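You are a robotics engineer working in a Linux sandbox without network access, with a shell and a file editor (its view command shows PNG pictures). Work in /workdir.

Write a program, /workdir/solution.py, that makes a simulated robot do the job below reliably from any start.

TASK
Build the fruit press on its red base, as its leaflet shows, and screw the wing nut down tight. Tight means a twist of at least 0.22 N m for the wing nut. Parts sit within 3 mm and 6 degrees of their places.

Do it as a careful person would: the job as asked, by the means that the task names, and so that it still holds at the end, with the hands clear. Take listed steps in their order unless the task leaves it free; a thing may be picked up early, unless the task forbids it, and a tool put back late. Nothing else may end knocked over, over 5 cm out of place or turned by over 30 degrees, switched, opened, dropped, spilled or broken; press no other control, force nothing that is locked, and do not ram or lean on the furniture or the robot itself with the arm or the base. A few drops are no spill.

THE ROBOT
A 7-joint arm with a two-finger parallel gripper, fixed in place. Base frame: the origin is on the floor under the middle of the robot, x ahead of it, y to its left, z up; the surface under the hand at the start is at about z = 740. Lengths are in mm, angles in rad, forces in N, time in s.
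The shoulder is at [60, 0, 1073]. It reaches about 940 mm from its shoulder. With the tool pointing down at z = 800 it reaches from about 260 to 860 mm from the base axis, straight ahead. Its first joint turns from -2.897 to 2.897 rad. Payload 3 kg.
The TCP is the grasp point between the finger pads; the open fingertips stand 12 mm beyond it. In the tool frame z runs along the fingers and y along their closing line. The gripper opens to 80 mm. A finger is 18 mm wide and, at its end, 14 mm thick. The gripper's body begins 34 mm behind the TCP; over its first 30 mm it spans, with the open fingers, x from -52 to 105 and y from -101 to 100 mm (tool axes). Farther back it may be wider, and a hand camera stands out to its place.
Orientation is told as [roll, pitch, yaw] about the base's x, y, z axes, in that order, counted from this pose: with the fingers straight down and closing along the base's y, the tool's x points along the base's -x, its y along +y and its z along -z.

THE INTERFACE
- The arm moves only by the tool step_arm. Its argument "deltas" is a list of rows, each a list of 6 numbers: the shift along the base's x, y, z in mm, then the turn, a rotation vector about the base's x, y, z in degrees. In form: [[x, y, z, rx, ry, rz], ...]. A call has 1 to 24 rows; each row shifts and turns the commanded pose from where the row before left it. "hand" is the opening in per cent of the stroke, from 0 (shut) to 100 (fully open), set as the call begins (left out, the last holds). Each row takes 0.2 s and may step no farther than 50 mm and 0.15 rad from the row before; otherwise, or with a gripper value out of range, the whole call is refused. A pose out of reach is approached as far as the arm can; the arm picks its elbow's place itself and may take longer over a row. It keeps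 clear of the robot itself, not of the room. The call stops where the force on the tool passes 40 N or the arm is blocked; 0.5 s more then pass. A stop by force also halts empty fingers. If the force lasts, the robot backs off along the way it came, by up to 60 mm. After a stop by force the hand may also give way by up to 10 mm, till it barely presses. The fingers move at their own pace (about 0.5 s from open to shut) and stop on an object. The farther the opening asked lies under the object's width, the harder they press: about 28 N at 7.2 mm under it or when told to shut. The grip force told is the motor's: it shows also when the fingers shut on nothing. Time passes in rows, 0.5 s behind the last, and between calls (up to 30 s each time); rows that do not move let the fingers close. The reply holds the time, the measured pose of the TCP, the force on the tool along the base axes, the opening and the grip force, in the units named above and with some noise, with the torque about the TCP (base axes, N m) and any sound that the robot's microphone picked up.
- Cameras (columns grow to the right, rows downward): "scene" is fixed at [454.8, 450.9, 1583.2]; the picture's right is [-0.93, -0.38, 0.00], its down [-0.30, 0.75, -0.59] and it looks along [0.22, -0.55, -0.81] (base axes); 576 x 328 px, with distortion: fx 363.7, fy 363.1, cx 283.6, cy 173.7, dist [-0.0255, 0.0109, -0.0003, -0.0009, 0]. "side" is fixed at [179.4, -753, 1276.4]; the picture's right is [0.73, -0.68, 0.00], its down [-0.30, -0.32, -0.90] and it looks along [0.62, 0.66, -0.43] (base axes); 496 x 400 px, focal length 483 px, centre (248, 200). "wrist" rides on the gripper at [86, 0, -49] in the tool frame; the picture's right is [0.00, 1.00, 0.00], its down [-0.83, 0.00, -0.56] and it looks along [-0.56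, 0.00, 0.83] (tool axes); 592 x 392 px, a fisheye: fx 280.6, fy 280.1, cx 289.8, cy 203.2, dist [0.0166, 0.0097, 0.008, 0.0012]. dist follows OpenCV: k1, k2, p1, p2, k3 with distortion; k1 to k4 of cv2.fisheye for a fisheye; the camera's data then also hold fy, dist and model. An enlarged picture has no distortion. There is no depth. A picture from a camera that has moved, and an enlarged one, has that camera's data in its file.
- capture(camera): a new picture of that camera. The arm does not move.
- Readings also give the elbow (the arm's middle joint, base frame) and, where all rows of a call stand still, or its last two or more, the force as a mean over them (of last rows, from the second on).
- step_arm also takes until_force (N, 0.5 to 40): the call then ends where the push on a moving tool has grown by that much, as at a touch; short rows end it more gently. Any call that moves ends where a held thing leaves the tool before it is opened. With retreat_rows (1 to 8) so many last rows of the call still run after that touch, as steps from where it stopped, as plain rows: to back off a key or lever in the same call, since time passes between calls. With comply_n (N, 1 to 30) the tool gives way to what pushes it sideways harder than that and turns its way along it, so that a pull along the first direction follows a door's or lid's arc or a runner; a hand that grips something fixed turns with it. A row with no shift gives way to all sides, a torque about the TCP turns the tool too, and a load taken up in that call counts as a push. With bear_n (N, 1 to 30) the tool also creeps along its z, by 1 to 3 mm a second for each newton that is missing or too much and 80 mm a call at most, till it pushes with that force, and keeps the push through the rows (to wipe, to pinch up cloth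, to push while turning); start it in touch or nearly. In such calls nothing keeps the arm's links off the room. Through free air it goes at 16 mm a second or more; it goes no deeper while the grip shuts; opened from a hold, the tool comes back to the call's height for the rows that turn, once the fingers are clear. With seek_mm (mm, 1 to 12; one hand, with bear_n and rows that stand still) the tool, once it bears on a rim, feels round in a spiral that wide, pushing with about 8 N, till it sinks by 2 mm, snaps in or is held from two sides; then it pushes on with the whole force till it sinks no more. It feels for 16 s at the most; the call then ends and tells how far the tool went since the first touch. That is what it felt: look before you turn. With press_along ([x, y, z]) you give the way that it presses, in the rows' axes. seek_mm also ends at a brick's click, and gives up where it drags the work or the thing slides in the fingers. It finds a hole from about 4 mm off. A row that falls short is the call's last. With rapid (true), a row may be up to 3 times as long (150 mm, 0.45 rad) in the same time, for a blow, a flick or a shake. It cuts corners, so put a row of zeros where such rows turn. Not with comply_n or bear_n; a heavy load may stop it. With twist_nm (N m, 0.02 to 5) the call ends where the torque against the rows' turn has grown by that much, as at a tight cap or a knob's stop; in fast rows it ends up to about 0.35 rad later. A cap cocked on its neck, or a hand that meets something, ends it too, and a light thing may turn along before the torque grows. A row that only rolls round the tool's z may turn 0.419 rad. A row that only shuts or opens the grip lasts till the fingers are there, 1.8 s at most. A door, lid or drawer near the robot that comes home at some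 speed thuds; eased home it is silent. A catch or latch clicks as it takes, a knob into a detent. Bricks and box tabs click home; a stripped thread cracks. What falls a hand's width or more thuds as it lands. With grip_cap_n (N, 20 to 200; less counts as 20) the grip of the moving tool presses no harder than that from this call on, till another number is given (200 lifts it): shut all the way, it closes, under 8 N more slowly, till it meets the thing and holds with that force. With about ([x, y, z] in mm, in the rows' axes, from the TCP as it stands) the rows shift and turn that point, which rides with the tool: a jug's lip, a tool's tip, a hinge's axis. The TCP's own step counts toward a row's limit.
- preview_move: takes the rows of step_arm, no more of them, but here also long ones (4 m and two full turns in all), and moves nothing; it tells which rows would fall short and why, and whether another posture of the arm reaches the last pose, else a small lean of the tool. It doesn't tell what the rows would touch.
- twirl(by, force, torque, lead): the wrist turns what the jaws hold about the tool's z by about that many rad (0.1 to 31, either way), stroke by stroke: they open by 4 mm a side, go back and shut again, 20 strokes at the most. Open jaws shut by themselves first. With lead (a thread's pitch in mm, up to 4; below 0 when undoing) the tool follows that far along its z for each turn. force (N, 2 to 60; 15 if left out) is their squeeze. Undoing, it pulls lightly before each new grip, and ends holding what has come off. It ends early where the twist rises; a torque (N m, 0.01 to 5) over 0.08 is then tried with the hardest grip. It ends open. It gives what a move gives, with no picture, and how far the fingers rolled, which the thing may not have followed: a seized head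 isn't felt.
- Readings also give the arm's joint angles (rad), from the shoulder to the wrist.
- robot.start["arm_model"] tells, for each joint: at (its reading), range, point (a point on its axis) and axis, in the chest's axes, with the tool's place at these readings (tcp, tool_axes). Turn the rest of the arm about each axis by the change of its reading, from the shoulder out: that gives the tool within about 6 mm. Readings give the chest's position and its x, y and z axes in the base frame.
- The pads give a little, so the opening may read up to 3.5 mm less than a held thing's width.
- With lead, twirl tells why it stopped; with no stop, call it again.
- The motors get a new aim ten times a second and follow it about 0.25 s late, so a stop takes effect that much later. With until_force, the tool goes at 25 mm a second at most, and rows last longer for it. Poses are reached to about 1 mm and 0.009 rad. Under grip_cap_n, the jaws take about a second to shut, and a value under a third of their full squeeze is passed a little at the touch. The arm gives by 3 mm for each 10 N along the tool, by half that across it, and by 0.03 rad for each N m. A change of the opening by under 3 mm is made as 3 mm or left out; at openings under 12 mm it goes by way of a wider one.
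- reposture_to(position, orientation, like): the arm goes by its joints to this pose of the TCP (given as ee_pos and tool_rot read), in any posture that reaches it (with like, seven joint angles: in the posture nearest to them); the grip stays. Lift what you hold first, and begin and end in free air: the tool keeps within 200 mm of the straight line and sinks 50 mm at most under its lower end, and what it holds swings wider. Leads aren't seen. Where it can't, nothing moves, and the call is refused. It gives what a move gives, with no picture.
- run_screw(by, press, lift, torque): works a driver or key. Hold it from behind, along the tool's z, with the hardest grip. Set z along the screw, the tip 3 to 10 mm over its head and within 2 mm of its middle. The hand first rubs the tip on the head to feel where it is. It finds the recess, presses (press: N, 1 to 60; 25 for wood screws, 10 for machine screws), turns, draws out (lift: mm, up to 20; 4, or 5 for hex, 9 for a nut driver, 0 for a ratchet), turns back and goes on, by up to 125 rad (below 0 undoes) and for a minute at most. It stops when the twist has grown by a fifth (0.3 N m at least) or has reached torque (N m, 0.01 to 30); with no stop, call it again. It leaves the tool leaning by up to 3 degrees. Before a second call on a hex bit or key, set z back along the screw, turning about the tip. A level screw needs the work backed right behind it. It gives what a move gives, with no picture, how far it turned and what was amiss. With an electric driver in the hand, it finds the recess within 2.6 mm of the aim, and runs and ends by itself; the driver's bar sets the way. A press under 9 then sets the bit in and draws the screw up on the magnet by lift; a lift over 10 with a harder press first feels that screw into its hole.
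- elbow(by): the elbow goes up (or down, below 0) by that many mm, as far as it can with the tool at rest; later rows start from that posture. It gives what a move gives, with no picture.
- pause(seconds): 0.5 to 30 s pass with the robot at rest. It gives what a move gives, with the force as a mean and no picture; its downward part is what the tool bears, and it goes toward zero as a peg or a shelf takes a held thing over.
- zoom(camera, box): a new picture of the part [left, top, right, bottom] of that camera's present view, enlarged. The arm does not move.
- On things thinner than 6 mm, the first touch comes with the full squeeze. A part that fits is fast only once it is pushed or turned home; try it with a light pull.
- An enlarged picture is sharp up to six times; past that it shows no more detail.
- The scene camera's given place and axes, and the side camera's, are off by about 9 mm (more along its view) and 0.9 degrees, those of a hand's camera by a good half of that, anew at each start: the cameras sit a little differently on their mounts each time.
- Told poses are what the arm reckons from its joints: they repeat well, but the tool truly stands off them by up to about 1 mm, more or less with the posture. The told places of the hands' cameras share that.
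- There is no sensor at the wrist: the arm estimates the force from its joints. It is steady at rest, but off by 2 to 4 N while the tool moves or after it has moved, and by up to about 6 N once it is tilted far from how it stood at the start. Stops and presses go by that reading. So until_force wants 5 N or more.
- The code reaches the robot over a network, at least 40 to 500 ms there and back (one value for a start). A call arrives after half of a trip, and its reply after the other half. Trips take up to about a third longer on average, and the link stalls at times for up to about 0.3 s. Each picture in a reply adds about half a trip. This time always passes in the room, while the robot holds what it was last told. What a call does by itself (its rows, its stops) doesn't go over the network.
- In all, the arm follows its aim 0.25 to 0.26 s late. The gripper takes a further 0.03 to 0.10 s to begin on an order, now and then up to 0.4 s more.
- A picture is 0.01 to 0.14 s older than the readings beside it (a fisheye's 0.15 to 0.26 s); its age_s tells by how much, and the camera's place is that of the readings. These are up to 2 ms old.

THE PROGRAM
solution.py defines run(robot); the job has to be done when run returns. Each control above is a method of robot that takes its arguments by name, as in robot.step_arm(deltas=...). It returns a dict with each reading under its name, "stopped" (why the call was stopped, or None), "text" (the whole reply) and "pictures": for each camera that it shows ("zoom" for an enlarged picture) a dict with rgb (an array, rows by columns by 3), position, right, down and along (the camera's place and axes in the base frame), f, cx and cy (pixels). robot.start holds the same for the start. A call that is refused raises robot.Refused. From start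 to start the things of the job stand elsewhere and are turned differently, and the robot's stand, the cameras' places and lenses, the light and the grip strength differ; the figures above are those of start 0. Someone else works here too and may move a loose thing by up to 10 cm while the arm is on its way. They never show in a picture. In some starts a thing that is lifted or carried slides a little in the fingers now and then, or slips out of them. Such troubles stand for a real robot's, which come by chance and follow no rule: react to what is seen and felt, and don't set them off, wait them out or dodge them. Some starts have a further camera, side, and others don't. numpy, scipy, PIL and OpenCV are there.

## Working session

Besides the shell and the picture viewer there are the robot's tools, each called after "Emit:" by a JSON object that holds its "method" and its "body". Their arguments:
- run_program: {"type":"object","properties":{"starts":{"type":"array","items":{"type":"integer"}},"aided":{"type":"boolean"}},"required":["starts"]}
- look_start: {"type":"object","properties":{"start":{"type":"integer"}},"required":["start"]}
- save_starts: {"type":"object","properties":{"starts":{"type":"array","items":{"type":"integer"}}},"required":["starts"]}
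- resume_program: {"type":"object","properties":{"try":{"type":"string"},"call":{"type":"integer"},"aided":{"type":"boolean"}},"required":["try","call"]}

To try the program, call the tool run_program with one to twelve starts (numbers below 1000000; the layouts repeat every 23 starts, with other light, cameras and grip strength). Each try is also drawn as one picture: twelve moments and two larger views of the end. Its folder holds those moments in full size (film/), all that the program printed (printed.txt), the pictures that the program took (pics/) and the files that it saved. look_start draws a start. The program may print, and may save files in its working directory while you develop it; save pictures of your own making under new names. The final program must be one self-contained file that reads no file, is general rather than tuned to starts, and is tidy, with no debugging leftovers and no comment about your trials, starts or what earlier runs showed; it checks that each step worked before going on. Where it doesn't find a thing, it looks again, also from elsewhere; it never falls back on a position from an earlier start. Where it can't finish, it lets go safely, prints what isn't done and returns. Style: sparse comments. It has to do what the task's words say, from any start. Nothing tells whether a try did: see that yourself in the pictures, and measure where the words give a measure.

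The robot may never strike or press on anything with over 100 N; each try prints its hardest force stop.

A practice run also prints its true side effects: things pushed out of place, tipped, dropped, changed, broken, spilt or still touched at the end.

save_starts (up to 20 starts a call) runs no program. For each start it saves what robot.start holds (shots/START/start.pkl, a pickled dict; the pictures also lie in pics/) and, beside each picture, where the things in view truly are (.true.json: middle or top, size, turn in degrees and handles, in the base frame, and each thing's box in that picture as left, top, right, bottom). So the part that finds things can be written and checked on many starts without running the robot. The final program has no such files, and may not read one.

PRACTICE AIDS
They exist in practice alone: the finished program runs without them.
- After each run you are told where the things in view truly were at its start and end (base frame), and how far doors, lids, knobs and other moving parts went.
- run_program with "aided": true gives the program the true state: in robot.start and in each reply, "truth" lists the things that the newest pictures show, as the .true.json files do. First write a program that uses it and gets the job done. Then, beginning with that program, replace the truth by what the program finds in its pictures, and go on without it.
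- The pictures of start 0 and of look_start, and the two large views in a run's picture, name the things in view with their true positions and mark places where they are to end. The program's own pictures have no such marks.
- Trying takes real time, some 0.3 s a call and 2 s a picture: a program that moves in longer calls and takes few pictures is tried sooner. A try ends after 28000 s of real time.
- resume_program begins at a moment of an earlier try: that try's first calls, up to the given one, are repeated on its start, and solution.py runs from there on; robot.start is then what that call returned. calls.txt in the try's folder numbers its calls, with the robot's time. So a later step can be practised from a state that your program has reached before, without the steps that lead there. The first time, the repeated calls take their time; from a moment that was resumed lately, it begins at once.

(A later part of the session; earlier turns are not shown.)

```bash
cd /workdir; cat src/f_job.py
```

```text
# ---------------------------------------------------------------- the job

PITCHES = 0., -.1, .1, -.2, .2, -.3, .3, -.45, .45, -.6, .6, .7, .8, .95, 1.1
LEAD, THREAD_START, TIGHT = 1.75 / (2 * np.pi), 139., .6
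ROUND_ABOUT = [(0, 0)] + [tuple(r * heading(a)[:2]) for r in (1.6, 3.2) for a in np.arange(6) * 1.05 + r]


def fits_at_once(hold):
    """Whether a ring held so can go straight over the spindle."""
    return hold.kind is not STAVE and -.25 < hold.pitch < .85 and not hold.by_wing


def resting_tilt(hold):
    """The tilt in which the hand can set the held part down: upright if it can, else on its side, else None."""
    for tilt in (0., -np.sign(hold.pitch) * np.pi / 2)[:1 if hold.kind in (STRAINER, NUT) else 2]:
        pitch = hold.pitch + tilt
        if abs(pitch) < 1.02 and (hold.kind is STAVE and tilt or hold.hang(pitch) > sag(pitch) - 1.5):
            return tilt


class Press:
    def __init__(self, robot):
        self.arm = Arm(robot)
        self.bench = Bench(self.arm)
        self.hold = self.lost = self.hemmed_in = None
        self.failed_grips, self.failed_spots = [], []
        self.nut_aside, self.tight = np.zeros(3), False

    def build(self):
        tries = Counter()
        load_state(self)  #dbg
        while not self.tight:
            task = self.to_do()[0]
            tries[task] += 1
            if tries[task] > 40:
                raise GiveUp(f'{task} failed again and again')
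            save_state(self)  #dbg
            try:
                self.next_step()
            except (Missed, self.arm.robot.Refused) as why:
                tries[task] += 2
                print(f'{task}: {why}; trying again')
                dbg('MISSED', task, why)  #dbg

    def to_do(self):
        names = [kind.name + f' {ORDER[:i + 1].count(kind)}' * (len(kind.seats) > 1) for i, kind in enumerate(ORDER)]
        return ['finding the parts'] * (self.bench.rack is None) + names[len(self.bench.placed):] + ['tightening the wing nut']

    def next_step(self):
        arm, bench = self.arm, self.bench
        if self.hold:
            arm.grip(0)
            if not self.holds():
                self.hold, self.lost = None, (self.hold.kind, arm.p)
        arm.rise(bench.table + CLEAR)
        if not self.hold:
            bench.unwind()
        if bench.rack is None:
            arm.rise(bench.table + 330)
            bench.find_base()
            bench.survey()
        elif self.hold:
            self.set_down()
        elif self.lost:
            self.find_again(*self.lost)
        elif len(bench.placed) == len(ORDER):
            self.tighten()
        elif bench.placed or not self.clear_base():
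            kind = ORDER[len(bench.placed)]
            if not bench.at_hand(kind):
                self.lost = kind, bench.base.p
            elif kind is STAVE:
                self.fit_stave()
            else:
                self.fit_ring(kind)

    def clear_base(self):
        """Moves a ring away that the basket would hem in; tells whether there was one."""
        bench = self.bench
        basket = [(*bench.base.p[:2], HOOP.radius, bench.table + HOOP.seats[0] + HOOP.height)]
        for part in bench.loose:
            if part.kind not in (STAVE, STRAINER) and apart(part.p, bench.base.p) < 190:
                gone = [other for other in bench.loose if other is part or ORDER.index(other.kind) < ORDER.index(part.kind)]
                later = self.plan_grip(part, np.vstack([bench.posts(skip=gone), basket]))
                if not (later and fits_at_once(later[0]) and later[-1] > 4) and self.take([part], insist=not later):
                    return True
        return False

    def find_again(self, kind, where):
        """Finds a lost part; it may have fallen into its seat."""
        bench = self.bench
        seats = bench.seats(kind)
        if kind in RINGS and kind is not NUT and apart(where, bench.base.p) < 60 and self.sits(seats[0]):
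            part = seats[0]
        else:
            part = bench.search(kind, where)
        dbg('found', kind.name, part.p, part.yaw, part.tilt, part.spin, part.score)  #dbg
        for seat in seats:
            if apart(part.p, seat.p) < 7 and abs(part.p[2] - seat.p[2]) < (16 if kind is NUT else 3.5) and part.tilt < .15:
                bench.placed.append(seat)
                break
        else:
            bench.loose.append(part)
        self.lost = None

    def lose(self, part):
        self.bench.loose.remove(part)
        self.lost = part.kind, part.p

    def look_again(self, part):
        self.lose(part)
        self.bench.leeway = min(self.bench.leeway + 8, 24)
        raise Missed('there is no way to grip it')

    def withdraw(self):
        """Sets down whatever the hand still holds and lifts it clear."""
        arm = self.arm
        try:
            if self.hold:
                self.set_down()
        except (GiveUp, Missed):
            if self.holds():
                arm.go(level(arm.p, self.bench.table + sag(arm.angles[1])), until_force=7)
                arm.grip(arm.opening + 8)
        arm.rise(self.bench.table + 260)

    # ------------------------------------------------------------ in the hand

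    def holds(self):
        return -3.5 < self.arm.opening - self.hold.width < 2

    def inspect(self):
        """Measures how the part now sits in the fingers."""
        arm, hold = self.arm, self.hold
        if not self.holds():
            raise Missed('it is no longer in the fingers')
        middle = hold.part(arm.p, arm.angles).middle
        seen, share = hold.measured(arm.view(middle, max(hold.kind.radius + 18, hold.kind.height * .7)))
        dbg('held', hold.kind.name, seen.offset - hold.offset, '%.1f deg %.2f' % (57.3 * (seen.pitch - hold.pitch), share))  #dbg
        if share > .5:
            self.hold = seen
        return self.hold

    def release(self, by):
        if not self.holds():
            raise Missed('it is no longer in the fingers')
        self.hold = None
        self.arm.grip(self.arm.opening + by)
        self.arm.shift(UP * 16, pace=8)
        self.arm.rise(self.bench.table + CLEAR)

    def set_down(self):
        """Sets the held part on a bare piece of table, to be taken anew from there."""
        arm, bench, tilt = self.arm, self.bench, resting_tilt(self.hold) or 0.
        for p, angles in islice(bench.free_spots(self.hold, tilt, self.failed_spots), 80):
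            if arm.could_go(bench.way(p, angles, self.hold) + [(p, angles), (p - UP * 10, np.multiply(angles, [1, 1.08, 1]))]):
                break
        else:
            raise GiveUp('there is no free place to set a part down')
        dbg('set down', p, np.round(angles, 2), tilt)  #dbg
        self.failed_spots.append(p)
        bench.travel(p + UP * 45, angles, hold=self.hold)
        hold = self.hold if self.hold.kind is STAVE and abs(self.hold.pitch) > .5 else self.inspect()
        angles = angles[0], hold.pitch + tilt, 0.
        p[2] = bench.table + max(hold.hang(angles[1]) - .3, sag(angles[1]) - 1.5)
        arm.go(p + UP * 30, angles)
        if not arm.go(p, pace=3, until_force=7) and arm.p[2] > p[2] + (14 if arm.reply['stopped'] else 2):
            raise Missed('it could not be set down there')
        self.failed_spots.clear()
        part = hold.part(level(arm.p, bench.table + hold.hang(angles[1])), angles)
        dbg('down at', arm.p[2] - p[2], part.p)  #dbg
        self.release(8)
        bench.loose.append(part if tilt else Part(part.kind, level(part.p, bench.table), part.yaw + part.spin, 1.))

    def insert(self, seat, yaw, mouth, hover, enough):
        """Lowers the held part through the height mouth, as near to its seat as the hand gets, and lets go."""
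        arm, bench, mouth = self.arm, self.bench, level(seat.p, self.bench.table + mouth)
        bench.travel(self.hold.tcp(mouth + UP * hover, yaw), (yaw, self.hold.pitch, 0), hold=self.hold)
        for asides in ROUND_ABOUT[:1], ROUND_ABOUT[:7], ROUND_ABOUT:
            hold = self.inspect()
            angles, top = (yaw, hold.pitch, 0), hold.tcp(mouth + UP * 4, yaw)
            arm.go(top + UP * (hover - 4), angles)
            if not arm.go(top + UP * 6, until_force=10):
                break
            home = hold.tcp(seat.p + UP * (2 if seat.kind is STAVE else .5), yaw)
            depth = top[2] - bench.lowest(home, angles, hold.width + 4.5, bench.posts())
            if depth < min(4 + enough, 5.5):
                break
            if arm.feel_in(top, depth, min(4 + enough, depth - 1), asides):
                dbg('release', arm.p, '%.1f of %.1f' % (top[2] - 4 - arm.p[2], depth - 4))  #dbg
                self.release(4.5)
                return
            arm.go(top + UP * (hover - 4))
        raise Missed('it does not go into its place')

    def sits(self, seat):
        """Whether a part shows in that seat, from here or from other sides."""
        kind, yaw = seat.kind, self.arm.angles[0]
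        top = seat.p + UP * kind.height
        for swing in 0, 1.2, -1.2:
            if kind is STAVE and not swing:
                view = self.arm.view(top - UP * 10, 30)
            else:
                view = self.bench.look(top, kind.radius + 20, TIP + 130 - kind.seats[0], yaw + swing, .3)
            axes = turn(seat.yaw + np.pi * (np.cos(self.arm.angles[0] - seat.yaw) < 0))
            score = view.agreement(placed(kind.shape, seat.p + slab((-2, 2), (-2, 2), (0, 0), .4), axes)).max()
            dbg('seat', kind.name, round(score, 2))  #dbg
            if score > (.6 if kind is STAVE else .42):
                return True
        return False

    def check(self, seat):
        if not self.sits(seat):
            self.lost = seat.kind, seat.p
            raise Missed('it does not show in its place')
        self.bench.placed.append(seat)

    # ------------------------------------------------------------ taking a part in any pose

    def grips(self, part):
        """The ways to hold the part: cost, hold, the part's pose as the hand meets it, and the hand's pitch."""
        kind = part.kind
        ends = [part, part.flipped()] if kind.two_way else [part]
        yaws = yaws_like(part.yaw, np.pi / (36 if kind is NUT else 12), part.p)
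        for end, yaw, height in product(ends, yaws, kind.grip_heights):
            pose, righted = end.met_from(yaw, height)
            skew = abs(pose.spin) * (kind is NUT) + abs(np.sin(2 * pose.spin)) * (kind is STAVE)
            if righted > .3 or kind is NUT and .45 < skew < 1.43 or kind is STAVE and not part.tilt and skew > .3:
                continue
            aheads = (0,) if kind is STAVE else (0, -5, 5, -24, 24) if kind is NUT and skew < .05 else (0, -5, 5)
            for pitch, ahead, aside in product(PITCHES, aheads, (-HOOP_WALL, HOOP_WALL) if kind is HOOP else (0,)):
                upright = wrapped(pitch - pose.tilt, 2 * np.pi)
                if kind is STAVE and (kind.height - height) * np.cos(upright) > 24 or kind.two_way and abs(upright) > 1.8:
                    continue
                up = height + dip(upright) - 12
                hold = Hold(kind, -np.array([ahead, aside, kind.height - up if abs(upright) > 1.8 else up]), upright, pose.spin)
                tilt = resting_tilt(hold)
                if fits_at_once(hold) or tilt is not None:
                    detour = 0 if fits_at_once(hold) else 30 if tilt else 8
                    cost = 14 * abs(pitch) + 2 * skew + 40 * righted + 1.5 * min(abs(ahead), 8) + detour
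                    yield cost + strain(part.p, yaw), hold, pose, pitch

    def plan_grip(self, part, posts=None):
        """The hold, the TCP's place, the hand's angles, the opening and the room of the best grip, or None."""
        bench, kind = self.bench, part.kind
        posts, best, least = bench.posts(skip=[part]) if posts is None else posts, None, np.inf
        for cost, hold, pose, pitch in sorted(self.grips(part), key=lambda grip: grip[0]):
            p, angles = hold.tcp(pose.p, pose.yaw, pose.tilt), (pose.yaw, pitch, 0.)
            cost += 3 * max(stretch(p, angles), 0) + cramp(p, angles)
            if cost >= least or not (reachable(p, angles, 10) and reachable(level(p, bench.table + CLEAR), angles)):
                continue
            outward = np.abs(bench.local(hand_points(p, angles, 0)[:len(BODY)])[:, 1]).max()
            failures = sum(np.abs((np.r_[p, angles] - old) / [15, 15, 15, .4, .2, 1]).max() < 1 for old in self.failed_grips)
            for play in 16, 8:
                opening = min(hold.width + play, 80)
                raised = level(p, bench.lowest(p, angles, opening, posts, 1.5))
                if raised[2] - p[2] > 2.5 + (dip(pitch) * abs(np.sin(pose.tilt)) if kind is STAVE else 0):
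                    continue
                room = bench.room(raised, angles, opening, posts)
                total = cost + 20 * failures + max(outward - 480, 0) / 15 + max(9 - room, 0) + (16 - play) / 8
                if room > 1.4 and total < least and self.arm.could_go(bench.way(raised, angles) + [(raised, angles)]):
                    held = replace(hold, offset=(pose.p - raised) @ turn(pose.yaw, pose.tilt))
                    best, least = (held, raised, angles, opening, room), total
        if best: dbg('grip', kind.name, round(least, 1), best[0].offset, round(best[0].pitch, 2), *(np.round(v, 2) for v in best[1:]))  #dbg
        return best

    def take(self, parts, insist=True):
        """Picks up one of the parts or, if none has a grip, makes room for one; tells whether it did either."""
        for part in parts:
            if grip := self.plan_grip(part):
                self.fetch(part, *grip)
                return True
        return insist and any(self.drag_clear(part) or self.make_room(part) for part in parts)

    def in_the_way(self, part):
        """The other parts that keep the hand from gripping this one, or else from sliding it."""
        bench = self.bench
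        movable = [other for other in bench.loose + bench.placed if other in bench.loose or other.kind is part.kind is STAVE]
        posts = bench.posts(skip=movable)
        if grip := self.plan_grip(part, posts):
            poses = [grip[1:4]]
        else:
            poses = [(p + shift * step, angles, 0) for p, angles, shift in islice(self.drags(part, posts), 1) for step in (0, .5, 1)]
        return [other for other in movable
                if other is not part and any(bench.room(*pose, np.array(other.posts())) < 1.4 for pose in poses)]

    def make_room(self, part):
        """Picks up a part that is in the way of this one; tells whether there was one."""
        bench = self.bench
        for other in self.in_the_way(part):
            if grip := self.plan_grip(other):
                dbg('make room', other.kind.name, other.p)  #dbg
                if other in bench.placed:
                    bench.placed.remove(other)
                    bench.loose.append(other)
                self.hemmed_in = part
                self.fetch(other, *grip)
                return True
< truncated lines 299-313 >
...e ways to slide the part into the open, the best first: the TCP's start, the hand's angles and the shift."""
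        bench, points, steps = self.bench, part.edges[::2, :3], np.linspace(0, 1, 8)

        def gain(shift):
            gap = [np.maximum(*gaps(points + shift * step, posts)).min() for step in steps]
            snag = min(gap[0], 2) - min(*gap, 2)
            return bench.openness(points + shift, posts) - bench.openness(points, posts) - 2 * snag - np.linalg.norm(shift) / 25

        lengths = (25, 50, 80, 120) if points[:, 2].min() < bench.table + 8 else (30,)
        shifts = [heading(part.yaw + angle) * length for angle in np.arange(24) * np.pi / 12 for length in lengths]
        shifts = sorted((shift for shift in shifts if gain(shift) > 2), key=gain, reverse=True)
        touches = self.touches(part, posts) if shifts and (part.kind is not STAVE or part.tilt > 1) else []
        for shift, (p, angles) in product(shifts, touches):
            if all(reachable(p + shift * step, angles, 8) and bench.room(p + shift * step, angles, 0, posts) > 1.5 for step in steps[::-1]):
                yield p, angles, shift

    def drag_clear(self, part):
        """Slides a hemmed-in part away under the shut fingers; tells whether there was a way."""
        arm, bench = self.arm, self.bench
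        for p, angles, shift in islice(self.drags(part, bench.posts(skip=[part])), 30):
            if arm.could_go(bench.way(p, angles) + [(p, angles), (p + shift, angles)]):
                dbg('drag', part.kind.name, part.middle, p, np.round(angles, 2), shift)  #dbg
                bench.travel(p + UP * 30, angles, 0, until_force=10)
                self.lose(part)
                arm.go(p - UP * 6, pace=3, until_force=6)
                if arm.p[2] > p[2] + 15:
                    raise Missed('the hand touched something on its way down')
                arm.shift(shift, pace=4, bear_n=8, press_along=[0, 0, -1])
                self.lost = part.kind, part.middle + shift
                if apart(part.middle, bench.rack.p) < 170:
                    arm.rise(bench.table + CLEAR)
                    bench.follow_rack()
                return True
        return False

    def fetch(self, part, hold, p, angles, opening, room):
        arm, bench, kind = self.arm, self.bench, part.kind
        self.failed_grips.append(np.r_[p, angles])
        bench.travel(p + UP * 30, angles, opening, **(dict(until_force=10) if room < 8 else {}))
        view = arm.view(part.middle, max(kind.radius, kind.height / 2) + 12)
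        moved = part.shift_in(view)
        bench.loose.remove(part)
        self.lost = kind, part.p
        if moved is None:
            self.failed_grips.pop()
            raise Missed('it is not where it was seen')
        part.p, p = part.p + moved, p + moved
        if bench.room(p, angles, opening, bench.posts()) < .5:
            raise Missed('it lies too close to something for this grip')
        arm.go(level(p, arm.aim[2] - 6))
        if not arm.go(p, pace=5, until_force=7):
            raise Missed('the hand touched something on its way down')
        arm.grip(0)
        spins = [replace(hold, spin=spin) for spin in (hold.spin, 0., np.pi / 2)]
        self.hold = min(spins, key=lambda hold: abs(hold.width - .5 - arm.opening))
        if not self.holds():
            self.hold = None
            arm.grip(opening)
            raise Missed('the fingers did not shut on it')
        slip = (p - arm.p) @ turn(angles[0], angles[1] - hold.pitch)
        self.hold.offset, self.lost = hold.offset + slip * [1, 0, 1], None
        self.failed_grips.pop()
        self.lift(part)

    def lift(self, part):
        """Lifts the gripped part, drawing it out from under the base's rim or spout first."""
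        self.arm.shift(UP * 3)
        low = part.edges[part.edges[:, 2] < self.bench.table + 27, :2]
        for *middle, radius, _ in self.bench.base_posts[:3] * bool(len(low)):
            nearest = min(low - middle, key=np.linalg.norm)
            way = nearest * ((radius + 2) / np.linalg.norm(nearest) - 1)
            if way @ nearest > 0:
                dbg('drawn out', way)  #dbg
                self.arm.shift(np.r_[way, 0], pace=5)
                low += way
        self.arm.shift(UP * 40, pace=14)
        self.bench.leeway = 0.

    # ------------------------------------------------------------ rings, which go over the spindle

    def fit_ring(self, kind):
        bench = self.bench
        parts = sorted(bench.at_hand(kind), key=lambda part: apart(part.p, bench.base.p))
        if not self.take(parts):
            self.look_again(parts[0])
        if self.hold and self.hold.kind is kind and fits_at_once(self.hold):
            seat = bench.seats(kind)[0]
            heights = (POCKET_FLOOR + STAVE.height, 60, -4) if kind is HOOP else (TIP, 14, 10)
            self.insert(seat, self.spindle_yaw(), *heights)
            if kind is NUT:
                bench.placed.append(seat)
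            else:
                self.check(seat)

    def spindle_yaw(self):
        bench, hold = self.bench, self.hold
        for swing in sorted(np.arange(-6, 11) * .3, key=abs):
            yaw = azimuth(bench.base.p) + swing
            high, low = (hold.tcp(bench.on_base(height), yaw) for height in (TIP + 45, 110))
            if (all(reachable(high, (yaw, hold.pitch + more, 0)) for more in (-.05, .05))
                    and bench.room(low, (yaw, hold.pitch, 0), 0, np.zeros((0, 4))) > 10):
                return yaw
        raise Missed('the spindle is out of reach with this grip')

    # ------------------------------------------------------------ staves

    def plan_stave(self):
        """The next upright stave and its pocket, with the hand's angles at both. Every other pocket is filled first."""
        bench, options = self.bench, []
        fallen = np.array([post for part in bench.loose if part.tilt for post in part.posts()]).reshape(-1, 4)
        free = [pocket for pocket in bench.seats(STAVE) if np.maximum(*gaps(pocket.edges[:, :3], fallen)).min(initial=9) > 1]
        filled = [part for part in bench.placed if part.kind is STAVE]
        lone = [pocket for pocket in free if all(apart(pocket.p, stave.p) > 35 for stave in filled)
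                and all(np.cos(5 * (pocket.yaw - stave.yaw)) > 0 for stave in filled[:1])]
        depth = 14 if lone else 9
        upright = [stave for stave in bench.at_hand(STAVE) if not stave.tilt]
        for stave in upright:
            mates = [other for other in upright if (np.abs(np.abs((other.p - stave.p) @ stave.axes) - [0, 38, 0]) < 4).all()]
            if len(mates) > 1:
                continue
            posts = bench.posts(skip=[stave] + mates)
            for yaw, pitch in product(yaws_like(stave.yaw, np.pi, stave.p), PITCHES[:7]):
                p, angles = stave.p + UP * (STAVE.height + 12 * np.cos(pitch) - depth), (yaw, pitch, 0.)
                if not (reachable(p, angles) and reachable(level(p, bench.table + CLEAR), angles)):
                    continue
                room, hold = bench.room(p, angles, 26, posts), Hold(STAVE, stave.p - p, pitch)
                failures = sum(apart(p, old) < 10 and abs(yaw - old[3]) < .4 for old in self.failed_grips)
                for pocket in (lone or free) * bool(room > 2):
                    for turned in yaws_like(pocket.yaw, np.pi, pocket.p):
                        if reachable(hold.tcp(pocket.p + UP * 60, turned), (turned, pitch, 0)):
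                            inward = np.cos(turned - pocket.yaw) > 0
                            cost = (10 * abs(pitch) + 3 * inward + 40 * max(pitch * (-1 if inward else 1), 0) - min(room, 6)
                                    + strain(p, yaw) + strain(pocket.p, turned) / 2 + apart(p, bench.base.p) / 15
                                    + 20 * failures - 10 * (not mates))
                            options.append((cost, stave, mates, angles, hold, pocket, turned))
        for _, stave, mates, angles, hold, pocket, turned in sorted(options, key=lambda option: option[0])[:40]:
            poses = (hold.tcp(stave.p, angles[0]), angles), (hold.tcp(pocket.p, turned), (turned, hold.pitch, 0.))
            if all(self.arm.could_go(bench.way(*pose, hold) + [pose]) for pose in poses):
                dbg('stave', stave.p, np.round(angles, 2), 'pocket', round(pocket.yaw, 2), round(turned, 2))  #dbg
                return stave, mates, angles, hold, pocket, turned

    def fit_stave(self):
        """Fits a stave; one that has fallen over, or can't be taken by its top, is first stood on the table."""
        bench, plan = self.bench, self.plan_stave()
        awkward = [stave for stave in bench.at_hand(STAVE) if stave.tilt or stave is self.hemmed_in or not plan]
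        if self.take(awkward, insist=not plan or any(apart(stave.middle, bench.base.p) < 150 for stave in awkward)):
            return
        if not plan:
            self.look_again(awkward[0])
        stave, mates, angles, hold, pocket, yaw = plan
        self.take_stave(stave, mates, angles, hold)
        self.insert(pocket, yaw, RIM, 70, 2.5)
        self.check(pocket)

    def take_stave(self, stave, mates, angles, hold):
        """Takes a stave by its narrow sides; the gap to the next one in the rack is only 2 mm wider than a finger."""
        arm, bench, yaw = self.arm, self.bench, angles[0]
        depth = STAVE.height + hold.offset[2] + dip(hold.pitch)
        self.failed_grips.append(np.r_[stave.p, angles])
        bench.travel(hold.tcp(stave.p + UP * 38, yaw), angles, opening=26)
        view = arm.view(stave.p + UP * 72, 32)
        x, share = max((fit([view], lambda x, _: placed(STAVE_TOP, level(x, stave.p[2]), turn(x[2])),
                            [*(stave.p + turn(yaw) @ [0, aside, 0])[:2], yaw], [2, 2, .03]) for aside in (0, -1.5, 1.5)),
                       key=lambda result: result[1])
        dbg('last look', (level(x, stave.p[2]) - stave.p) @ turn(yaw), round(share, 2))  #dbg
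        if share < .5:
            if not bench.follow_rack():
                self.lose(stave)
            raise Missed('it is not where it was seen')
        stave.p = level(x, stave.p[2])
        away = -np.sign((mates[0].p - stave.p) @ turn(yaw)[:, 1]) if mates else 0
        asides = [(0, away * (arm.opening / 2 - 11.85) + more) for more in (0, .8, -.8, 1.6, -1.6)]
        if not arm.feel_in(hold.tcp(stave.p + UP * (depth + 4), yaw), depth + 4, depth + 1, asides):
            raise Missed('the fingers do not go down beside it')
        arm.grip(0)
        self.hold = replace(hold, offset=(stave.p - arm.p) @ turn(yaw) * [1, 0, 1])
        if not self.holds():
            self.hold = None
            arm.grip(26)
            self.lose(stave)
            raise Missed('the fingers did not shut on it')
        bench.loose.remove(stave)
        self.failed_grips.pop()
        arm.shift(UP * 24, pace=8)

    # ------------------------------------------------------------ the wing nut

    def nut_in(self, view):
        """The nut's foot height over the table and its wings' direction as the view shows them, or None."""
        across = level(view.axes[:, 0], 0)
        hub = np.vstack([circle(11.6, 22), circle(12.5, 21)] + [line(across * y + 2 * UP, across * y + 20 * UP, 6) for y in (-12.5, 12.5)])

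        def model(x, _):
            foot = self.bench.on_base(x[0]) + across * x[2]
            return np.vstack([placed(hub, foot), facing(placed(WINGS, foot, turn(x[1])), view.eye, np.logical_xor)])

        starts, shifts = slab((138, 138), (0, np.pi), (0, 0), .04), slab((-11, 11), (0, 0), (-1.5, 1.5), .5)
        scores = np.array([view.agreement(placed(model(x, view), shifts @ [UP, 0 * UP, across])) for x in starts])
        i, j = np.unravel_index(scores.argmax(), scores.shape)
        x, share = fit([view], model, starts[i] + shifts[j], [2, .1, 1], (1, .7, .7))
        dbg('nut', x[0], (x[1] - self.arm.angles[0] + 1.57) % np.pi - 1.57, round(scores.max(), 2), round(share, 2))  #dbg
        return x[:2] if scores.max() > .4 and share > .3 else None

    def see_nut(self, height):
        """Looks at the nut on the spindle, from other sides if need be."""
        arm, bench = self.arm, self.bench
        arm.go(bench.on_base(height + 50))
        for yaw in arm.aim[3], azimuth(arm.p) - .6, azimuth(arm.p) + 1:
            arm.shift(0, angles=(yaw, 0, 0))
            if (seen := self.nut_in(arm.view(bench.on_base(height + 16), 40))) is not None:
                return seen
        self.lost = NUT, bench.placed.pop().p
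        raise Missed('the nut does not show on the spindle')

    def stroke(self, height, wings):
        """Grips the nut's hub and turns as far as the wrist goes; tells whether the nut came tight."""
        arm, bench = self.arm, self.bench
        grip = bench.on_base(height + 16) + self.nut_aside
        last = azimuth(grip) + YAW_RANGE[1] - .25
        yaw = last - (last - wings) % np.pi
        sweep = yaw - azimuth(grip) - YAW_RANGE[0] - .35
        arm.go(level(grip, arm.p[2]), (yaw, 0, 0))
        arm.go(grip, pace=12, until_force=10)

        def wind(by, **options):
            arm.shift(-UP * LEAD * by, angles=arm.aim[3:] - [by, 0, 0], twist=.25, **options)

        try:
            arm.grip(0)
            if not -3.5 < arm.opening - NUT.width < 2:
                raise Missed('the fingers did not shut on the hub')
            across = heading(yaw + np.pi / 2)
            self.nut_aside = np.clip(self.nut_aside + across * ((arm.p - grip) @ across), -2, 2)
            loose = min(sweep, (height - NUT.seats[0] - 1) / LEAD)
            if loose > 0:
                wind(loose, **(dict(bear_n=5) if height > THREAD_START else dict(twist_nm=.6)))
            for _ in range(int((sweep - yaw + arm.angles[0]) / .1)):
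                wind(.1)
                if arm.reply['wrist_torque'][2] > TIGHT:
                    arm.shift(0, rows=3)
                    dbg('  rest', arm.reply['wrist_torque'])  #dbg
                    if arm.reply['wrist_torque'][2] > TIGHT:
                        return True
            return False
        finally:
            arm.grip(72)

    def tighten(self):
        self.bench.travel(self.bench.on_base(CLEAR + 5), (self.arm.angles[0], 0, 0), opening=72)
        height, wings = self.see_nut(THREAD_START + 1)
        for _ in range(24):
            tight = self.stroke(height, wings)
            height, wings = self.see_nut(height)
            if tight:
                if height > NUT.seats[0] + 3:
                    raise GiveUp('the wing nut binds above the collar')
                self.tight = True
                return
        raise GiveUp('the wing nut does not come tight')


def run(robot):
    press = Press(robot)
    try:
        press.build()
        print('The press is built and its wing nut is tight.')
    except Exception as why:
        dbg(__import__('traceback').format_exc())  #dbg
        print(f'Stopped: {why}. Not done: ' + ', '.join(press.to_do()))
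    press.withdraw()
```

```bash
cd /workdir; sed -n 296,316p src/f_job.py; cat src/d_arm.py
```

```text
                self.hemmed_in = part
                self.fetch(other, *grip)
                return True
        return False

    def touches(self, part, posts):
        """The poses of the hand that put the shut fingertips on top of the part, the best first."""
        options = []
        for point in placed(part.kind.face[1::3, :3], part.p, part.axes) + 4 * UP:
            for yaw, pitch in product(yaws_like(part.yaw, np.pi / 8, point), PITCHES[:13:2] + PITCHES[3:11:2]):
                angles = yaw, pitch, 0.
                p = point - tool_axes(angles) @ [-9 * np.sign(pitch), 0, 12]
                if p[2] > self.bench.table + sag(pitch) and reachable(p, angles, 8) and self.bench.room(p, angles, 0, posts) > 1.5:
                    options.append((10 * abs(pitch) + strain(p, yaw) + cramp(p, angles) + apart(point, part.middle) / 6, p, angles))
        return [pose for _, *pose in sorted(options, key=lambda option: option[0])]

    def drags(self, part, posts):
        """The ways to slide the part into the open, the best first: the TCP's start, the hand's angles and the shift."""
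        bench, points, steps = self.bench, part.edges[::2, :3], np.linspace(0, 1, 8)

        def gain(shift):
# ---------------------------------------------------------------- the arm

class Arm:
    """p and angles are measured; aim is the commanded pose, round which they scatter from call to call."""

    def __init__(self, robot):
        self.robot = robot
        self.mount, self.cramped = np.zeros(6), False
        self.read(robot.start)
        self.aim = np.r_[self.p, self.angles]
        picture = robot.capture(camera='wrist')['pictures']['wrist']
        self.lens = picture['f'], np.array([picture['cx'], picture['cy']]), picture['rgb'].shape[1::-1]

    def read(self, reply):
        self.reply = reply
        self.p = np.array(reply['ee_pos'], float)
        self.opening = reply['opening']
        roll, pitch, yaw = reply['tool_rot']
        near = azimuth(self.p) - reply['joint angles'][6]
        self.angles = np.array([near + (yaw - near + np.pi) % (2 * np.pi) - np.pi, pitch, roll])

    def go(self, p, angles=None, opening=None, pace=45., twist=.14, rows=1, **options):
        """Moves straight to the pose, by at most pace mm and twist rad a row; tells whether it got there."""
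        goal = np.r_[p, self.aim[3:] if angles is None else angles]
        way = goal - self.aim
        count = max(rows, int(max(np.linalg.norm(way[:3]) / pace, (abs(way[3]) + np.hypot(*way[4:])) / twist)) + 1)
        poses = np.linspace(self.aim, goal, count + 1)
        if opening is not None:
            options['hand'] = float(np.clip(opening / .8, 0, 100))
        for i in range(0, count, 24):
            piece = poses[i:i + 25]
            self.read(self.robot.step_arm(deltas=deltas(piece), **options))
            note(self, deltas(piece), options)  #dbg
            off = np.r_[self.p, self.angles] - piece[-1]
            short = 'short by' in self.reply['text']
            arrived = not (short or self.reply['stopped'])
            self.cramped |= short and 'at its end' in self.reply['text']
            self.aim = piece[-1] + off * (.2 if arrived and np.linalg.norm(off[:3]) < 1.3 and 'bear_n' not in options else 1)
            if 'left the tool' in self.reply['text']:
                raise Missed('it slipped out of the fingers')
            if not (arrived or short or options.keys() & {'until_force', 'twist_nm', 'bear_n'}):
                raise Missed('the hand ran into something')
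            if not arrived:
                return False
        return True

    def go_or_return(self, p, angles, slack, **options):
        start = self.aim
        if not self.go(p, angles, **options) and np.linalg.norm(self.p - p) > slack:
            self.go(start[:3], start[3:])
            raise Missed('the hand was held up on its way')

    def reposture(self, p, angles):
        yaw = float(angles[0])
        self.read(self.robot.reposture_to(position=p.tolist(), orientation=[0, 0, yaw], like=[yaw, -.2, 0, 2.1, 0, 1.25, 0]))
        self.aim, self.cramped = np.r_[self.p, self.angles], False
        dbg('repostured', self.aim, self.reply['joint angles'])  #dbg

    def could_go(self, stops):
        """Whether the arm's joints can follow a way through these poses."""
        corners = [self.aim] + [np.r_[stop] for stop in stops]
        poses = [self.aim] + [pose for a, b in zip(corners, corners[1:]) for pose in np.linspace(a, b, 4)[1:]]
        text = self.robot.preview_move(deltas=deltas(poses))['text']
        if 'short' in text: dbg('preview', text[text.find('(row'):][:70])  #dbg
        return 'fall short' not in text

    def shift(self, way, **options):
        return self.go(self.aim[:3] + way, **options)

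    def rise(self, z, **options):
        return self.p[2] > z - 1 or self.go(level(self.aim, z), **options)

    def feel_in(self, top, depth, enough, asides):
        """Lowers the TCP from top by depth; where it touches before it has sunk enough, tries again a little aside."""
        for aside in asides:
            start = top + turn(self.aim[3]) @ np.r_[aside, 0]
            self.go(start)
            if self.go(start - UP * depth, pace=3, until_force=7) or self.p[2] < top[2] - enough:
                return True
            dbg('touched %.1f of %.1f' % (top[2] - self.p[2], depth), np.array(aside))  #dbg
            self.go(start)
        return False

    def grip(self, opening):
        self.shift(0, opening=opening, rows=2)

    def view(self, target, radius):
        """An enlarged wrist picture of the ball of that radius round target."""
        self.shift(0)
        f, middle, size = self.lens
        axes = tool_axes(self.angles)
        q = (target - self.p - axes @ CAMERA_AT) @ axes @ CAMERA_AXES
        side = np.hypot(q[0], q[1]) + 1e-9
        half = np.clip(f * np.arctan(radius / np.linalg.norm(q)), 50, 170)
        centre = np.clip(middle + f * np.arctan2(side, q[2]) * q[:2] / side, half, np.array(size) - half)
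        reply = self.robot.zoom(camera='wrist', box=np.r_[centre - half, centre + half].round(2).tolist())
        keep(self, reply, target, radius)  #dbg
        return View(reply['pictures']['zoom'], self.p, self.opening, self.mount)


def deltas(poses):
    return [np.r_[b[:3] - a[:3], Rotation.from_matrix(turn(*b[3:]) @ turn(*a[3:]).T).as_rotvec(degrees=True)].tolist()
            for a, b in zip(poses, poses[1:])]


def wrist(p, angles):
    """The place and axes of the last joint but one."""
    along = tool_axes(angles)[:, 2]
    across = np.cross(along, SHOULDER - p)
    across /= np.linalg.norm(across)
    back = np.cross(across, along)
    return p - 207 * along + 88 * back, np.array([along, back, across]).T


def stretch(p, angles):
    """How far the wrist is beyond its easy reach; the arm is straight 12 mm beyond."""
    return np.linalg.norm(wrist(p, angles)[0] - SHOULDER) - 706


def cramp(p, angles):
    """A cost for pointing the fingers above the forearm's line, where the wrist flips or comes to its end."""
    arm = wrist(p, angles)[0] - SHOULDER
    length = np.linalg.norm(arm)
    slope = .21 - np.arcsin(arm[2] / length) + np.arccos(min((length + 47600 / length) / 786, 1))
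    return 40 * max(tool_axes(angles)[:, 2] @ (heading(azimuth(p)) * np.sin(slope) + UP * np.cos(slope)) + .1, 0)


def in_reach(p, angles, beyond=0):
    return -456 < stretch(p, angles) < beyond and apart(p, SHOULDER) > 230


def reachable(p, angles, beyond=0):
    return in_reach(p, angles, beyond) and YAW_RANGE[0] - .03 <= angles[0] - azimuth(p) <= YAW_RANGE[1] + .03


def strain(p, yaw):
    """A cost for the wrist's twist; it grows fast near the ends of its range."""
    twist = yaw - azimuth(p)
    return .4 * abs(twist) + 20 * max(abs(twist - np.mean(YAW_RANGE)) - 2.55, 0)


BODY = np.vstack([slab((-19, 19), (-101, 101), (-34, -34)), slab((-32, 32), (-101, 101), (-52, -52)),
                  slab((-53, -30), (-14, 14), (-46.5, -46.5)), slab((75, 107), (-25, 25), (-44, -44)),
                  slab((32, 75), (-25, 25), (-58, -58)), slab((-53, 107), (-25, 25), (-85, -85), 12),
                  slab((-35, 35), (-101, 101), (-100, -100), 14)] + [circle(52, z, 30)[:, :3] for z in range(-240, -119, 30)])
WRIST = np.vstack([circle(55, z, 32)[:, :3] for z in range(-50, 131, 12)])
FINGER = np.vstack([slab((-9, 9), (0, thickness), (z, z), 4.5)
                    for z, thickness in ((12, 14), (2, 15.5), (-7.5, 18), (-16, 22), (-25, 25), (-33, 28))])


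def hand_points(p, angles, opening):
    """Points on the hand's body, its fingers and the wrist."""
    finger = FINGER + [0, opening / 2, 0]
    hand = np.vstack([BODY, finger, finger * [1, -1, 1]]) @ tool_axes(angles).T + p
    return np.vstack([hand, placed(WRIST, *wrist(p, angles))])


def dip(pitch):
    """How far the lowest corner of the fingertips hangs under the TCP."""
    return 12 * abs(np.cos(pitch)) + 9 * abs(np.sin(pitch))


def sag(pitch):
    """How high over a flat top the TCP has to stay."""
    return max(dip(pitch) + 1.5, 8 - (BODY @ tool_axes((0, pitch, 0))[2]).min())
```

```bash
cd /workdir; cat src/e_bench.py
```

```text
# ---------------------------------------------------------------- the bench: what lies where, and safe ways over it

class Bench:
    """The bench's own axes are those of the base, whose spout points to the front edge.

    leeway is how much of the margin before the stands the hand may use to get at a part that lies there.
    """

    def __init__(self, arm):
        self.arm = arm
        self.table, self.leeway = 740., 0.
        self.base = self.rack = None
        self.base_posts, self.loose, self.placed = [], [], []

    def on_base(self, height):
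        return self.base.p + UP * height

    def local(self, p):
        return (p - self.base.p) @ self.base.axes

    def drawn_back(self, p, most):
        """p, moved toward the front edge till it is at most that far behind the base."""
        return p - heading(self.base.yaw) * max(self.local(p)[0] - most, 0)

    def in_work_area(self, p, margin=0):
        x, y, _ = self.local(p)
        return margin - 330 < x < 190 - margin and abs(y) < 545 - margin

    def at_hand(self, kind):
        return [part for part in self.loose if part.kind is kind]

    def wanted(self, kind):
        return ORDER[len(self.placed):].count(kind)

    def seats(self, kind):
        """The places where the next part of this kind may sit."""
        if kind is not STAVE:
            return [Part(kind, self.on_base(kind.seats[-self.wanted(kind)]))]
        pockets = [Part(STAVE, self.on_base(POCKET_FLOOR) + POCKET_RADIUS * heading(angle), angle)
                   for angle in self.base.yaw + np.arange(10) * POCKET_STEP]
        return [pocket for pocket in pockets if all(apart(pocket.p, part.p) > 5 for part in self.placed)]

    def slots(self):
        return [Part(STAVE, self.rack.p + self.rack.axes @ place, self.rack.yaw) for place in RACK_PLACES]

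    # ------------------------------------------------------------ keeping clear

    def posts(self, skip=(), base=True):
        """Everything known to stand on the table, as upright cylinders: x, y, radius, top."""
        parts = [part for part in [self.rack] + self.loose + self.placed if part and part not in skip]
        return np.array(self.base_posts * base + [post for part in parts for post in part.posts()]).reshape(-1, 4)

    @staticmethod
    def near_gaps(points, posts):
        low, high = points.min(0) - 20, points.max(0) + 20
        near = ((posts[:, :2] + posts[:, 2:3] > low[:2]) & (posts[:, :2] - posts[:, 2:3] < high[:2])).all(1)
        posts = posts[near & (posts[:, 3] > low[2])]
        return gaps(points[points[:, 2] < posts[:, 3].max(initial=0) + 20], posts)

    def room(self, p, angles, opening, posts):
        """The gap, up to 20 mm, between the hand and the posts or the stands, which lean behind the base."""
        if self.base is None:
            return 20.
        points = hand_points(p, angles, opening)
        x, y, z = self.local(points).T
        gap = np.maximum(np.minimum(165 + .55 * z, 205 + np.maximum(190 - np.abs(y), 0)) + self.leeway - x, z - 290).min(initial=20)
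        beside, above = self.near_gaps(points, posts)
        return np.where((beside > 0) & (above > 0), np.hypot(beside, above), np.maximum(beside, above)).min(initial=gap)

    def lowest(self, p, angles, opening, posts, margin=1.2):
        """The lowest TCP height, over p or at it, that leaves the hand free."""
        beside, above = self.near_gaps(hand_points(p, angles, opening), posts)
        return max(p[2] + margin - above[beside < margin].min(initial=margin), self.table + sag(angles[1]))

    def openness(self, points, posts):
        """How far the points lie on the whole, up to 60 mm, from the posts and from the bounds of easy reach."""
        x, y, _ = self.local(points).T
        out, posts = apart(points.T, SHOULDER), posts[posts[:, 3] > points[:, 2].min() + 3]
        return np.min([gaps(points, posts)[0].min(1), 150 - x, 270 + x, 500 - np.abs(y), 810 - out, out - 270, 0 * x + 60], 0).mean()

    def aloft(self, p, height, turns):
        """A place high over p, drawn back till the hand can take all these angles there."""
        q = level(p, max(p[2], self.table + height))
        if self.base is not None and q[2] < self.table + 320:
            q = self.drawn_back(q, 85)
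        while apart(q, SHOULDER) > 450 and not all(in_reach(q, angles) for angles in turns):
            q -= 8 * heading(azimuth(q))
        return q

    def way(self, p, angles, hold=None):
        """The stops of a way over the top of everything, from the hand to a place above p."""
        ends = [(self.arm.p, self.arm.angles), (p, np.array(angles, float))]
        mild = [np.array([a[0], np.clip(a[1], -.45, .45), 0]) for _, a in ends]
        pitches = [pitch for (_, a), b in zip(ends, mild) for pitch in np.linspace(a[1], b[1], 3)]
        height = TIP + 20 + max(max(sag(pitch), hold.hang(pitch) if hold else 0, 22) for pitch in pitches)
        leave, come = ([(level(q, max(q[2], self.table + TIP + 15 + sag(a[1]))), a), (self.aloft(q, height, [a]), a),
                        (self.aloft(q, height, [a, *np.linspace(*mild, 12)]), b)] for (q, a), b in zip(ends, mild))
        return leave + come[::-1]

    def route(self, p, angles, opening, hold):
        """The stops on the way to the pose; none if the hand is empty and the straight way is free."""
        arm, posts = self.arm, self.posts()
        n = int(max(np.linalg.norm(p - arm.p) / 20, np.abs(angles - arm.angles).max() / .15)) + 2
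        straight = zip(np.linspace(arm.p, p, n), np.linspace(arm.angles, angles, n))
        width = max(arm.opening, opening or 0)
        free = not hold and all(reachable(*pose) and not cramp(*pose) and self.room(*pose, width, posts) > 12 for pose in straight)
        return [] if free else self.way(p, angles, hold)

    def travel(self, p, angles, opening=None, hold=None, **last_leg):
        for stop in self.route(p, angles, opening, hold):
            if np.abs((np.r_[stop] - self.arm.aim) / [3, 3, 3, .03, .03, .03]).max() > 1:
                self.arm.go_or_return(*stop, 10, opening=opening)
        self.arm.go_or_return(p, angles, 0, opening=opening, **last_leg)

    def unwind(self):
        """Brings the arm back to its usual posture when the elbow has wandered round or a joint has met its end."""
        arm = self.arm
        if arm.cramped or abs(arm.reply['joint angles'][0] - azimuth(arm.p)) > 1.5:
            dbg('unwind', arm.reply['joint angles'])  #dbg
            yaw = azimuth(arm.p if self.base is None else self.base.p)
            home = level(SHOULDER + 420 * heading(yaw), self.table + 400), (yaw, 0, 0)
            if arm.could_go(self.route(*home, None, None) + [home]):
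                self.travel(*home)
            elif arm.could_go([upright := (level(arm.p, home[0][2]), (arm.angles[0], 0, 0))]):
                arm.go(*upright)
            else:
                return
            arm.reposture(*home)

    def free_spots(self, hold, tilt, failed):
        """Poses of the hand that set the held part down on bare table, the best first."""
        posts, pitch, options = self.posts(), hold.pitch + tilt, []
        for x, y in product(range(-190, 61, 25), range(-380, 381, 40)):
            p = self.base.p + self.base.axes @ [x, y, hold.hang(pitch)]
            space = gaps(p, posts)[0].min()
            if apart(p, SHOULDER) > 330 and space > 75:
                for yaw in azimuth(p) + np.arange(-3, 7) * np.pi / 6:
                    angles = yaw, pitch, 0.
                    if all(reachable(p + UP * up, angles) for up in (0, TIP + 60)):
                        cost = (apart(p, self.arm.p) + abs(apart(p, SHOULDER) - 500)) / 10 - min(space, 130) + 6 * abs(yaw - azimuth(p))
                        options.append((cost + 3 * cramp(p, angles) + 50 * sum(apart(p, old) < 60 for old in failed), p, angles))
        for _, p, angles in sorted(options, key=lambda option: option[0]):
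            if self.room(p, angles, hold.width + 8, posts) > 15:
                yield p, angles

    # ------------------------------------------------------------ looking

    def look(self, target, radius, distance, yaw=None, lean=.2, aside=0., needed=True):
        """A view of target from that distance, as near to that yaw and lean from the upright as the arm can."""
        yaw = azimuth(target) if yaw is None else yaw
        posts = self.posts()
        self.unwind()
        options = product(np.arange(-8, 9) * .4, lean + np.arange(-2, 7) * .1, (0, 40, 80, -40, -80))
        for swing, slant, back in sorted(options, key=lambda o: abs(o[0]) + 4 * abs(o[1] - lean) + abs(o[2]) / 30):
            angles = yaw + swing, SIGHT - slant, 0.
            p = target + turn(angles[0], -slant) @ [0, aside, distance + back] - tool_axes(angles) @ CAMERA_AT
            if (reachable(p, angles) and p[2] > self.table + 100 and self.room(p, angles, 80, posts) > 15
                    and self.arm.could_go(self.route(p, angles, 80, None) + [(p, angles)])):
                self.travel(p, angles, opening=80)
                return self.arm.view(target, radius)
        if needed:
            raise Missed('there is no place to look from')

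    def look_about(self, target, radius, distance):
        return [view for swing, lean in ((0, .05), (-1.3, .45), (0, .6), (1.3, .45))
                if (view := self.look(target, radius, distance, azimuth(target) + swing, lean, needed=False))]

    def find_base(self):
        """Looks for the base, first where the scene camera points."""
        self.base, self.base_posts = None, []
        eye, along = (np.array(self.arm.robot.start['pictures']['scene'][key]) for key in ('position', 'along'))
        aim = eye + along * (self.table - eye[2]) / along[2]
        around = [level(SHOULDER + r * heading(a), self.table) for r in (400, 620) for a in np.arange(-5, 6) * .4]
        for target in sorted(around, key=lambda p: apart(p, aim))[:12]:
            view = self.look(target, 230, 440, needed=False)
            for guess in BASE.spot(view, target, 240, 1) if view else []:
                if self.find_spout(guess) and self.calibrate():
                    return
                self.base, self.base_posts = None, []
        raise GiveUp('the red base was not found')

    def find_spout(self, guess):
        view = self.look(guess.p + UP * RIM, 130, 400)
        for base in BASE.spot(view, guess.p, 40, 1):
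            yaws = azimuth(base.p) + wrapped(base.yaw - azimuth(base.p), POCKET_STEP) + np.arange(-3, 4) * POCKET_STEP
            axes = np.array([turn(yaw) for yaw in yaws])
            redness = view.colours(placed(line([-80, 0, 38], [-98, 0, 38], 7)[:, :3], base.p, axes))[:, 0]
            scores = view.agreement(placed(SPOUT, base.p, axes)) + np.minimum(redness, 1)
            dbg('spout', np.degrees(yaws), scores)  #dbg
            self.base, self.base_posts = Part(BASE, base.p, yaws[scores.argmax()]), [(*base.p[:2], 15, self.table + TIP + 10)]
        return self.base is not None

    def calibrate(self):
        """Fits the base's place and the camera's mount together to views from all round."""
        base, views, pixels = self.base, [], []
        for distance, swing, lean, aside in ((300, 0, .2, 0), (250, 0, .3, -170), (230, -1.5, .5, 0), (200, 0, .65, 0),
                                             (250, 0, .3, 170), (380, 1.2, .35, 0), (230, 1.5, .05, 0), (240, 2.8, .35, 0)):
            view = self.look(self.on_base(RIM), 85, distance, azimuth(base.p) + swing, lean, aside)
            sightings = [seen for z in range(-20, 21, 5) for seen in BASE.spot(view, base.p + UP * z, 32, 1)]
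            if sightings:
                seen = max(sightings, key=lambda seen: seen.score)
                yaw = base.yaw + wrapped(seen.yaw - base.yaw, POCKET_STEP)
                x, share = fit([view], lambda x, _: placed(BASE.shape, x[:3], turn(x[3])), [*seen.p, yaw], [5, 5, 10, .1])
                dbg('base', x, round(seen.score, 2), round(share, 2))  #dbg
                if share > .55:
                    views.append(view)
                    pixels.append(view.pixels(placed(BASE.shape, x[:3], turn(x[3]))[:, :3]))
        if len(views) < 5:
            return False

        def model(x, view):
            view.remount(x[4:])
            return placed(BASE.shape, x[:3], turn(x[3]))

        def misses(x):
            return np.concatenate([view.pixels(model(x, view)[:, :3]) - u for view, u in zip(views, pixels)]).ravel()

        x = least_squares(misses, np.r_[base.p, base.yaw, np.zeros(6)], loss='soft_l1').x
        x, share = fit(views, model, x, [5, 5, 5, .1, 5, 5, 5, 1, 1, 1], (2, 1.5, 1, 1, 1))
        dbg('calibrated', x, share, len(views))  #dbg
        self.base, self.arm.mount, self.table = Part(BASE, x[:3], x[3]), x[4:], x[2]
        self.base_posts = [(*(x[:3] + turn(x[3]) @ [ahead, left, 0])[:2], radius, self.table + top)
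                           for ahead, left, radius, top in BASE_POSTS]
        return True

    def areas(self, aside=0):
        """The middles of views that cover the work area."""
        columns = np.array([-360, -120, 120, 360]) + aside
        rows = (30, columns), (-200 - abs(aside), columns[::-1])
        middles = [self.base.p + self.base.axes @ [x, y, 0] for x, ys in rows for y in ys]
        return [p + heading(azimuth(p)) * max(290 - apart(p, SHOULDER), 0) for p in middles]

    def take_stock(self, views):
        """Keeps the best sightings that can be the rings still wanted; older knowledge fills the gaps."""
        sightings = [part for (view, centre), kind in product(views, RINGS) if self.wanted(kind)
                     for part in kind.spot(view, centre, 220) if apart(part.p, self.base.p) > 55 and self.in_work_area(part.p)]
        kept = []
        for parts in sightings, [part for part in self.loose if part.kind is not STAVE]:
            for part in sorted(parts, key=lambda part: (RINGS.index(part.kind), -part.score)):
                if (sum(other.kind is part.kind for other in kept) < self.wanted(part.kind)
                        and all(apart(part.p, other.p) > .6 * (part.kind.radius + other.kind.radius) for other in kept)):
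                    kept.append(part)
        self.loose = kept + self.at_hand(STAVE)
        dbg('stock', [(p.kind.name.split()[-1], p.p[:2].round(1).tolist(), round(float(p.score), 2)) for p in kept])  #dbg

    def survey(self):
        """Looks over the work area for the rings and the rack, again from other places while some are missing."""
        for aside, swing in (0, 0), (90, .9), (-90, -.9):
            views = [(view, centre) for centre in self.areas(aside)
                     if (view := self.look(centre, 210, 420, azimuth(centre) + swing, needed=False))]
            self.take_stock(views)
            racks = [rack for view, centre in views if self.rack is None for rack in RACK.spot(view, centre, 220)]
            for guess in sorted(racks, key=lambda rack: -rack.score)[:3]:
                if self.rack is None:
                    self.measure_rack(guess)
            if len(self.loose) == len(ORDER):
                return
        if self.rack is None:
            raise GiveUp('the rack of staves was not found')

    def measure_rack(self, guess):
        for rack in RACK.spot(self.look(guess.p + UP * 55, 125, 350), guess.p, 90, 1):
            dbg('rack', rack.p, rack.yaw, rack.score)  #dbg
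            if rack.score > .5:
                self.rack = rack
                self.loose += self.slots()

    def follow_rack(self):
        """Finds the rack again, with the staves that it still holds; tells whether it had been moved."""
        rack = self.rack
        places = {stave: (stave.p - rack.p) @ rack.axes for stave in self.at_hand(STAVE)}
        places = {stave: place for stave, place in places.items() if (np.abs(place) < [46, 95, 30]).all() and not stave.tilt}
        tops = [placed(oblong(5, 10.5, 85, (1, 3)), place) for place in places.values()]
        kind = replace(RACK, shape=np.vstack(tops + [oblong(46, 95, 20, (14, 20))]), yaws=rack.yaw + np.arange(-1.2, 1.2, .04))
        for seen in kind.spot(self.look(rack.p + UP * 40, 210, 420), rack.p, 130, 1):
            dbg('rack again', seen.p - rack.p, seen.yaw - rack.yaw, seen.score)  #dbg
            if seen.score > .5 and apart(seen.p, rack.p) + 80 * abs(seen.yaw - rack.yaw) > 3:
                for stave, place in places.items():
                    stave.p, stave.yaw = seen.p + seen.axes @ place, stave.yaw + seen.yaw - rack.yaw
                rack.p, rack.yaw = seen.p, seen.yaw
                return True
        return False

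    def search(self, kind, where):
        """Looks for a lost part in any pose, first round where, then all over the work area."""
        doubtful = []
        for centre in [level(where, self.table)] + sorted(self.areas(), key=lambda centre: apart(centre, where)):
            centre = self.drawn_back(centre, 80)
            views, posts = self.look_about(centre + UP * 20, 190, 380), self.posts(base=False)
            if len(views) < 2:
                continue
            guesses = [replace(home, score=home.agreement(views)) for home in self.seats(kind) + self.slots() * (kind is STAVE)]
            guesses += kind.spot(views[0], centre, 200) if kind in RINGS else []
            guesses += kind.find(views, centre - [200, 200, 2], centre + [200, 200, TIP + 10], posts)
            tried = []
            for guess in guesses:
                if (len(tried) < 3 and guess.score > .5 and self.plausible(guess, views)
                        and all(np.linalg.norm(guess.middle - other.middle) > 25 for other in tried)):
                    tried.append(guess)
                    part = self.examine(guess)
                    if part and part.score > (.62 if kind is STAVE else .7):
                        return part
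                    doubtful += [part] if part else []
        if not doubtful:
            raise GiveUp(f'the {kind.name} was not found')
        return max(doubtful, key=lambda part: part.score)

    def plausible(self, part, views):
        points = part.edges[:, :3]
        resting = np.maximum(*gaps(points, self.posts())).min() < 6 or points[:, 2].min() < self.table + 6
        double = any(np.linalg.norm(part.middle - known.middle) < 15 and known.agreement(views) > part.agreement(views)
                     for known in self.at_hand(part.kind))
        return (self.in_work_area(part.middle) and points[:, 2].min() > self.table - 4 and resting and not double
                and part.kind.possible(views, part.p[None], part.axes[None], self.posts(base=False))[0])

    def examine(self, guess):
        """The part near the guess as close views show it, or None."""
        kind, middle = guess.kind, guess.middle
        reach = max(kind.radius, kind.height / 2) + 25
        views = self.look_about(middle, reach, 230)
        if len(views) < 2:
            return None
        low = np.maximum(middle - reach, [-np.inf, -np.inf, self.table - 2])
        guesses = [guess] + kind.find(views, low, middle + reach, self.posts(base=False))[:4]
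        guesses += [] if kind.two_way else [guess.flipped() for guess in guesses[:2]]
        parts = [part for part in (guess.refined(views) for guess in guesses) if self.plausible(part, views)]
        part = max(parts, key=lambda part: part.score, default=None)
        dbg('examined', kind.name, middle, [(p.middle.round(1).tolist(), round(float(p.tilt), 2), round(float(p.score), 2)) for p in sorted(parts, key=lambda p: -p.score)[:3]])  #dbg
        if part is None or part.score < .5:
            return None
        if part.tilt < min(.12, 2.5 / kind.radius):
            foot = part.p + (part.axes[:, 2] - UP) * kind.height
            return Part(kind, level(foot, self.table) if foot[2] < self.table + 3 else foot, part.yaw + part.spin, part.score)
        return part
```

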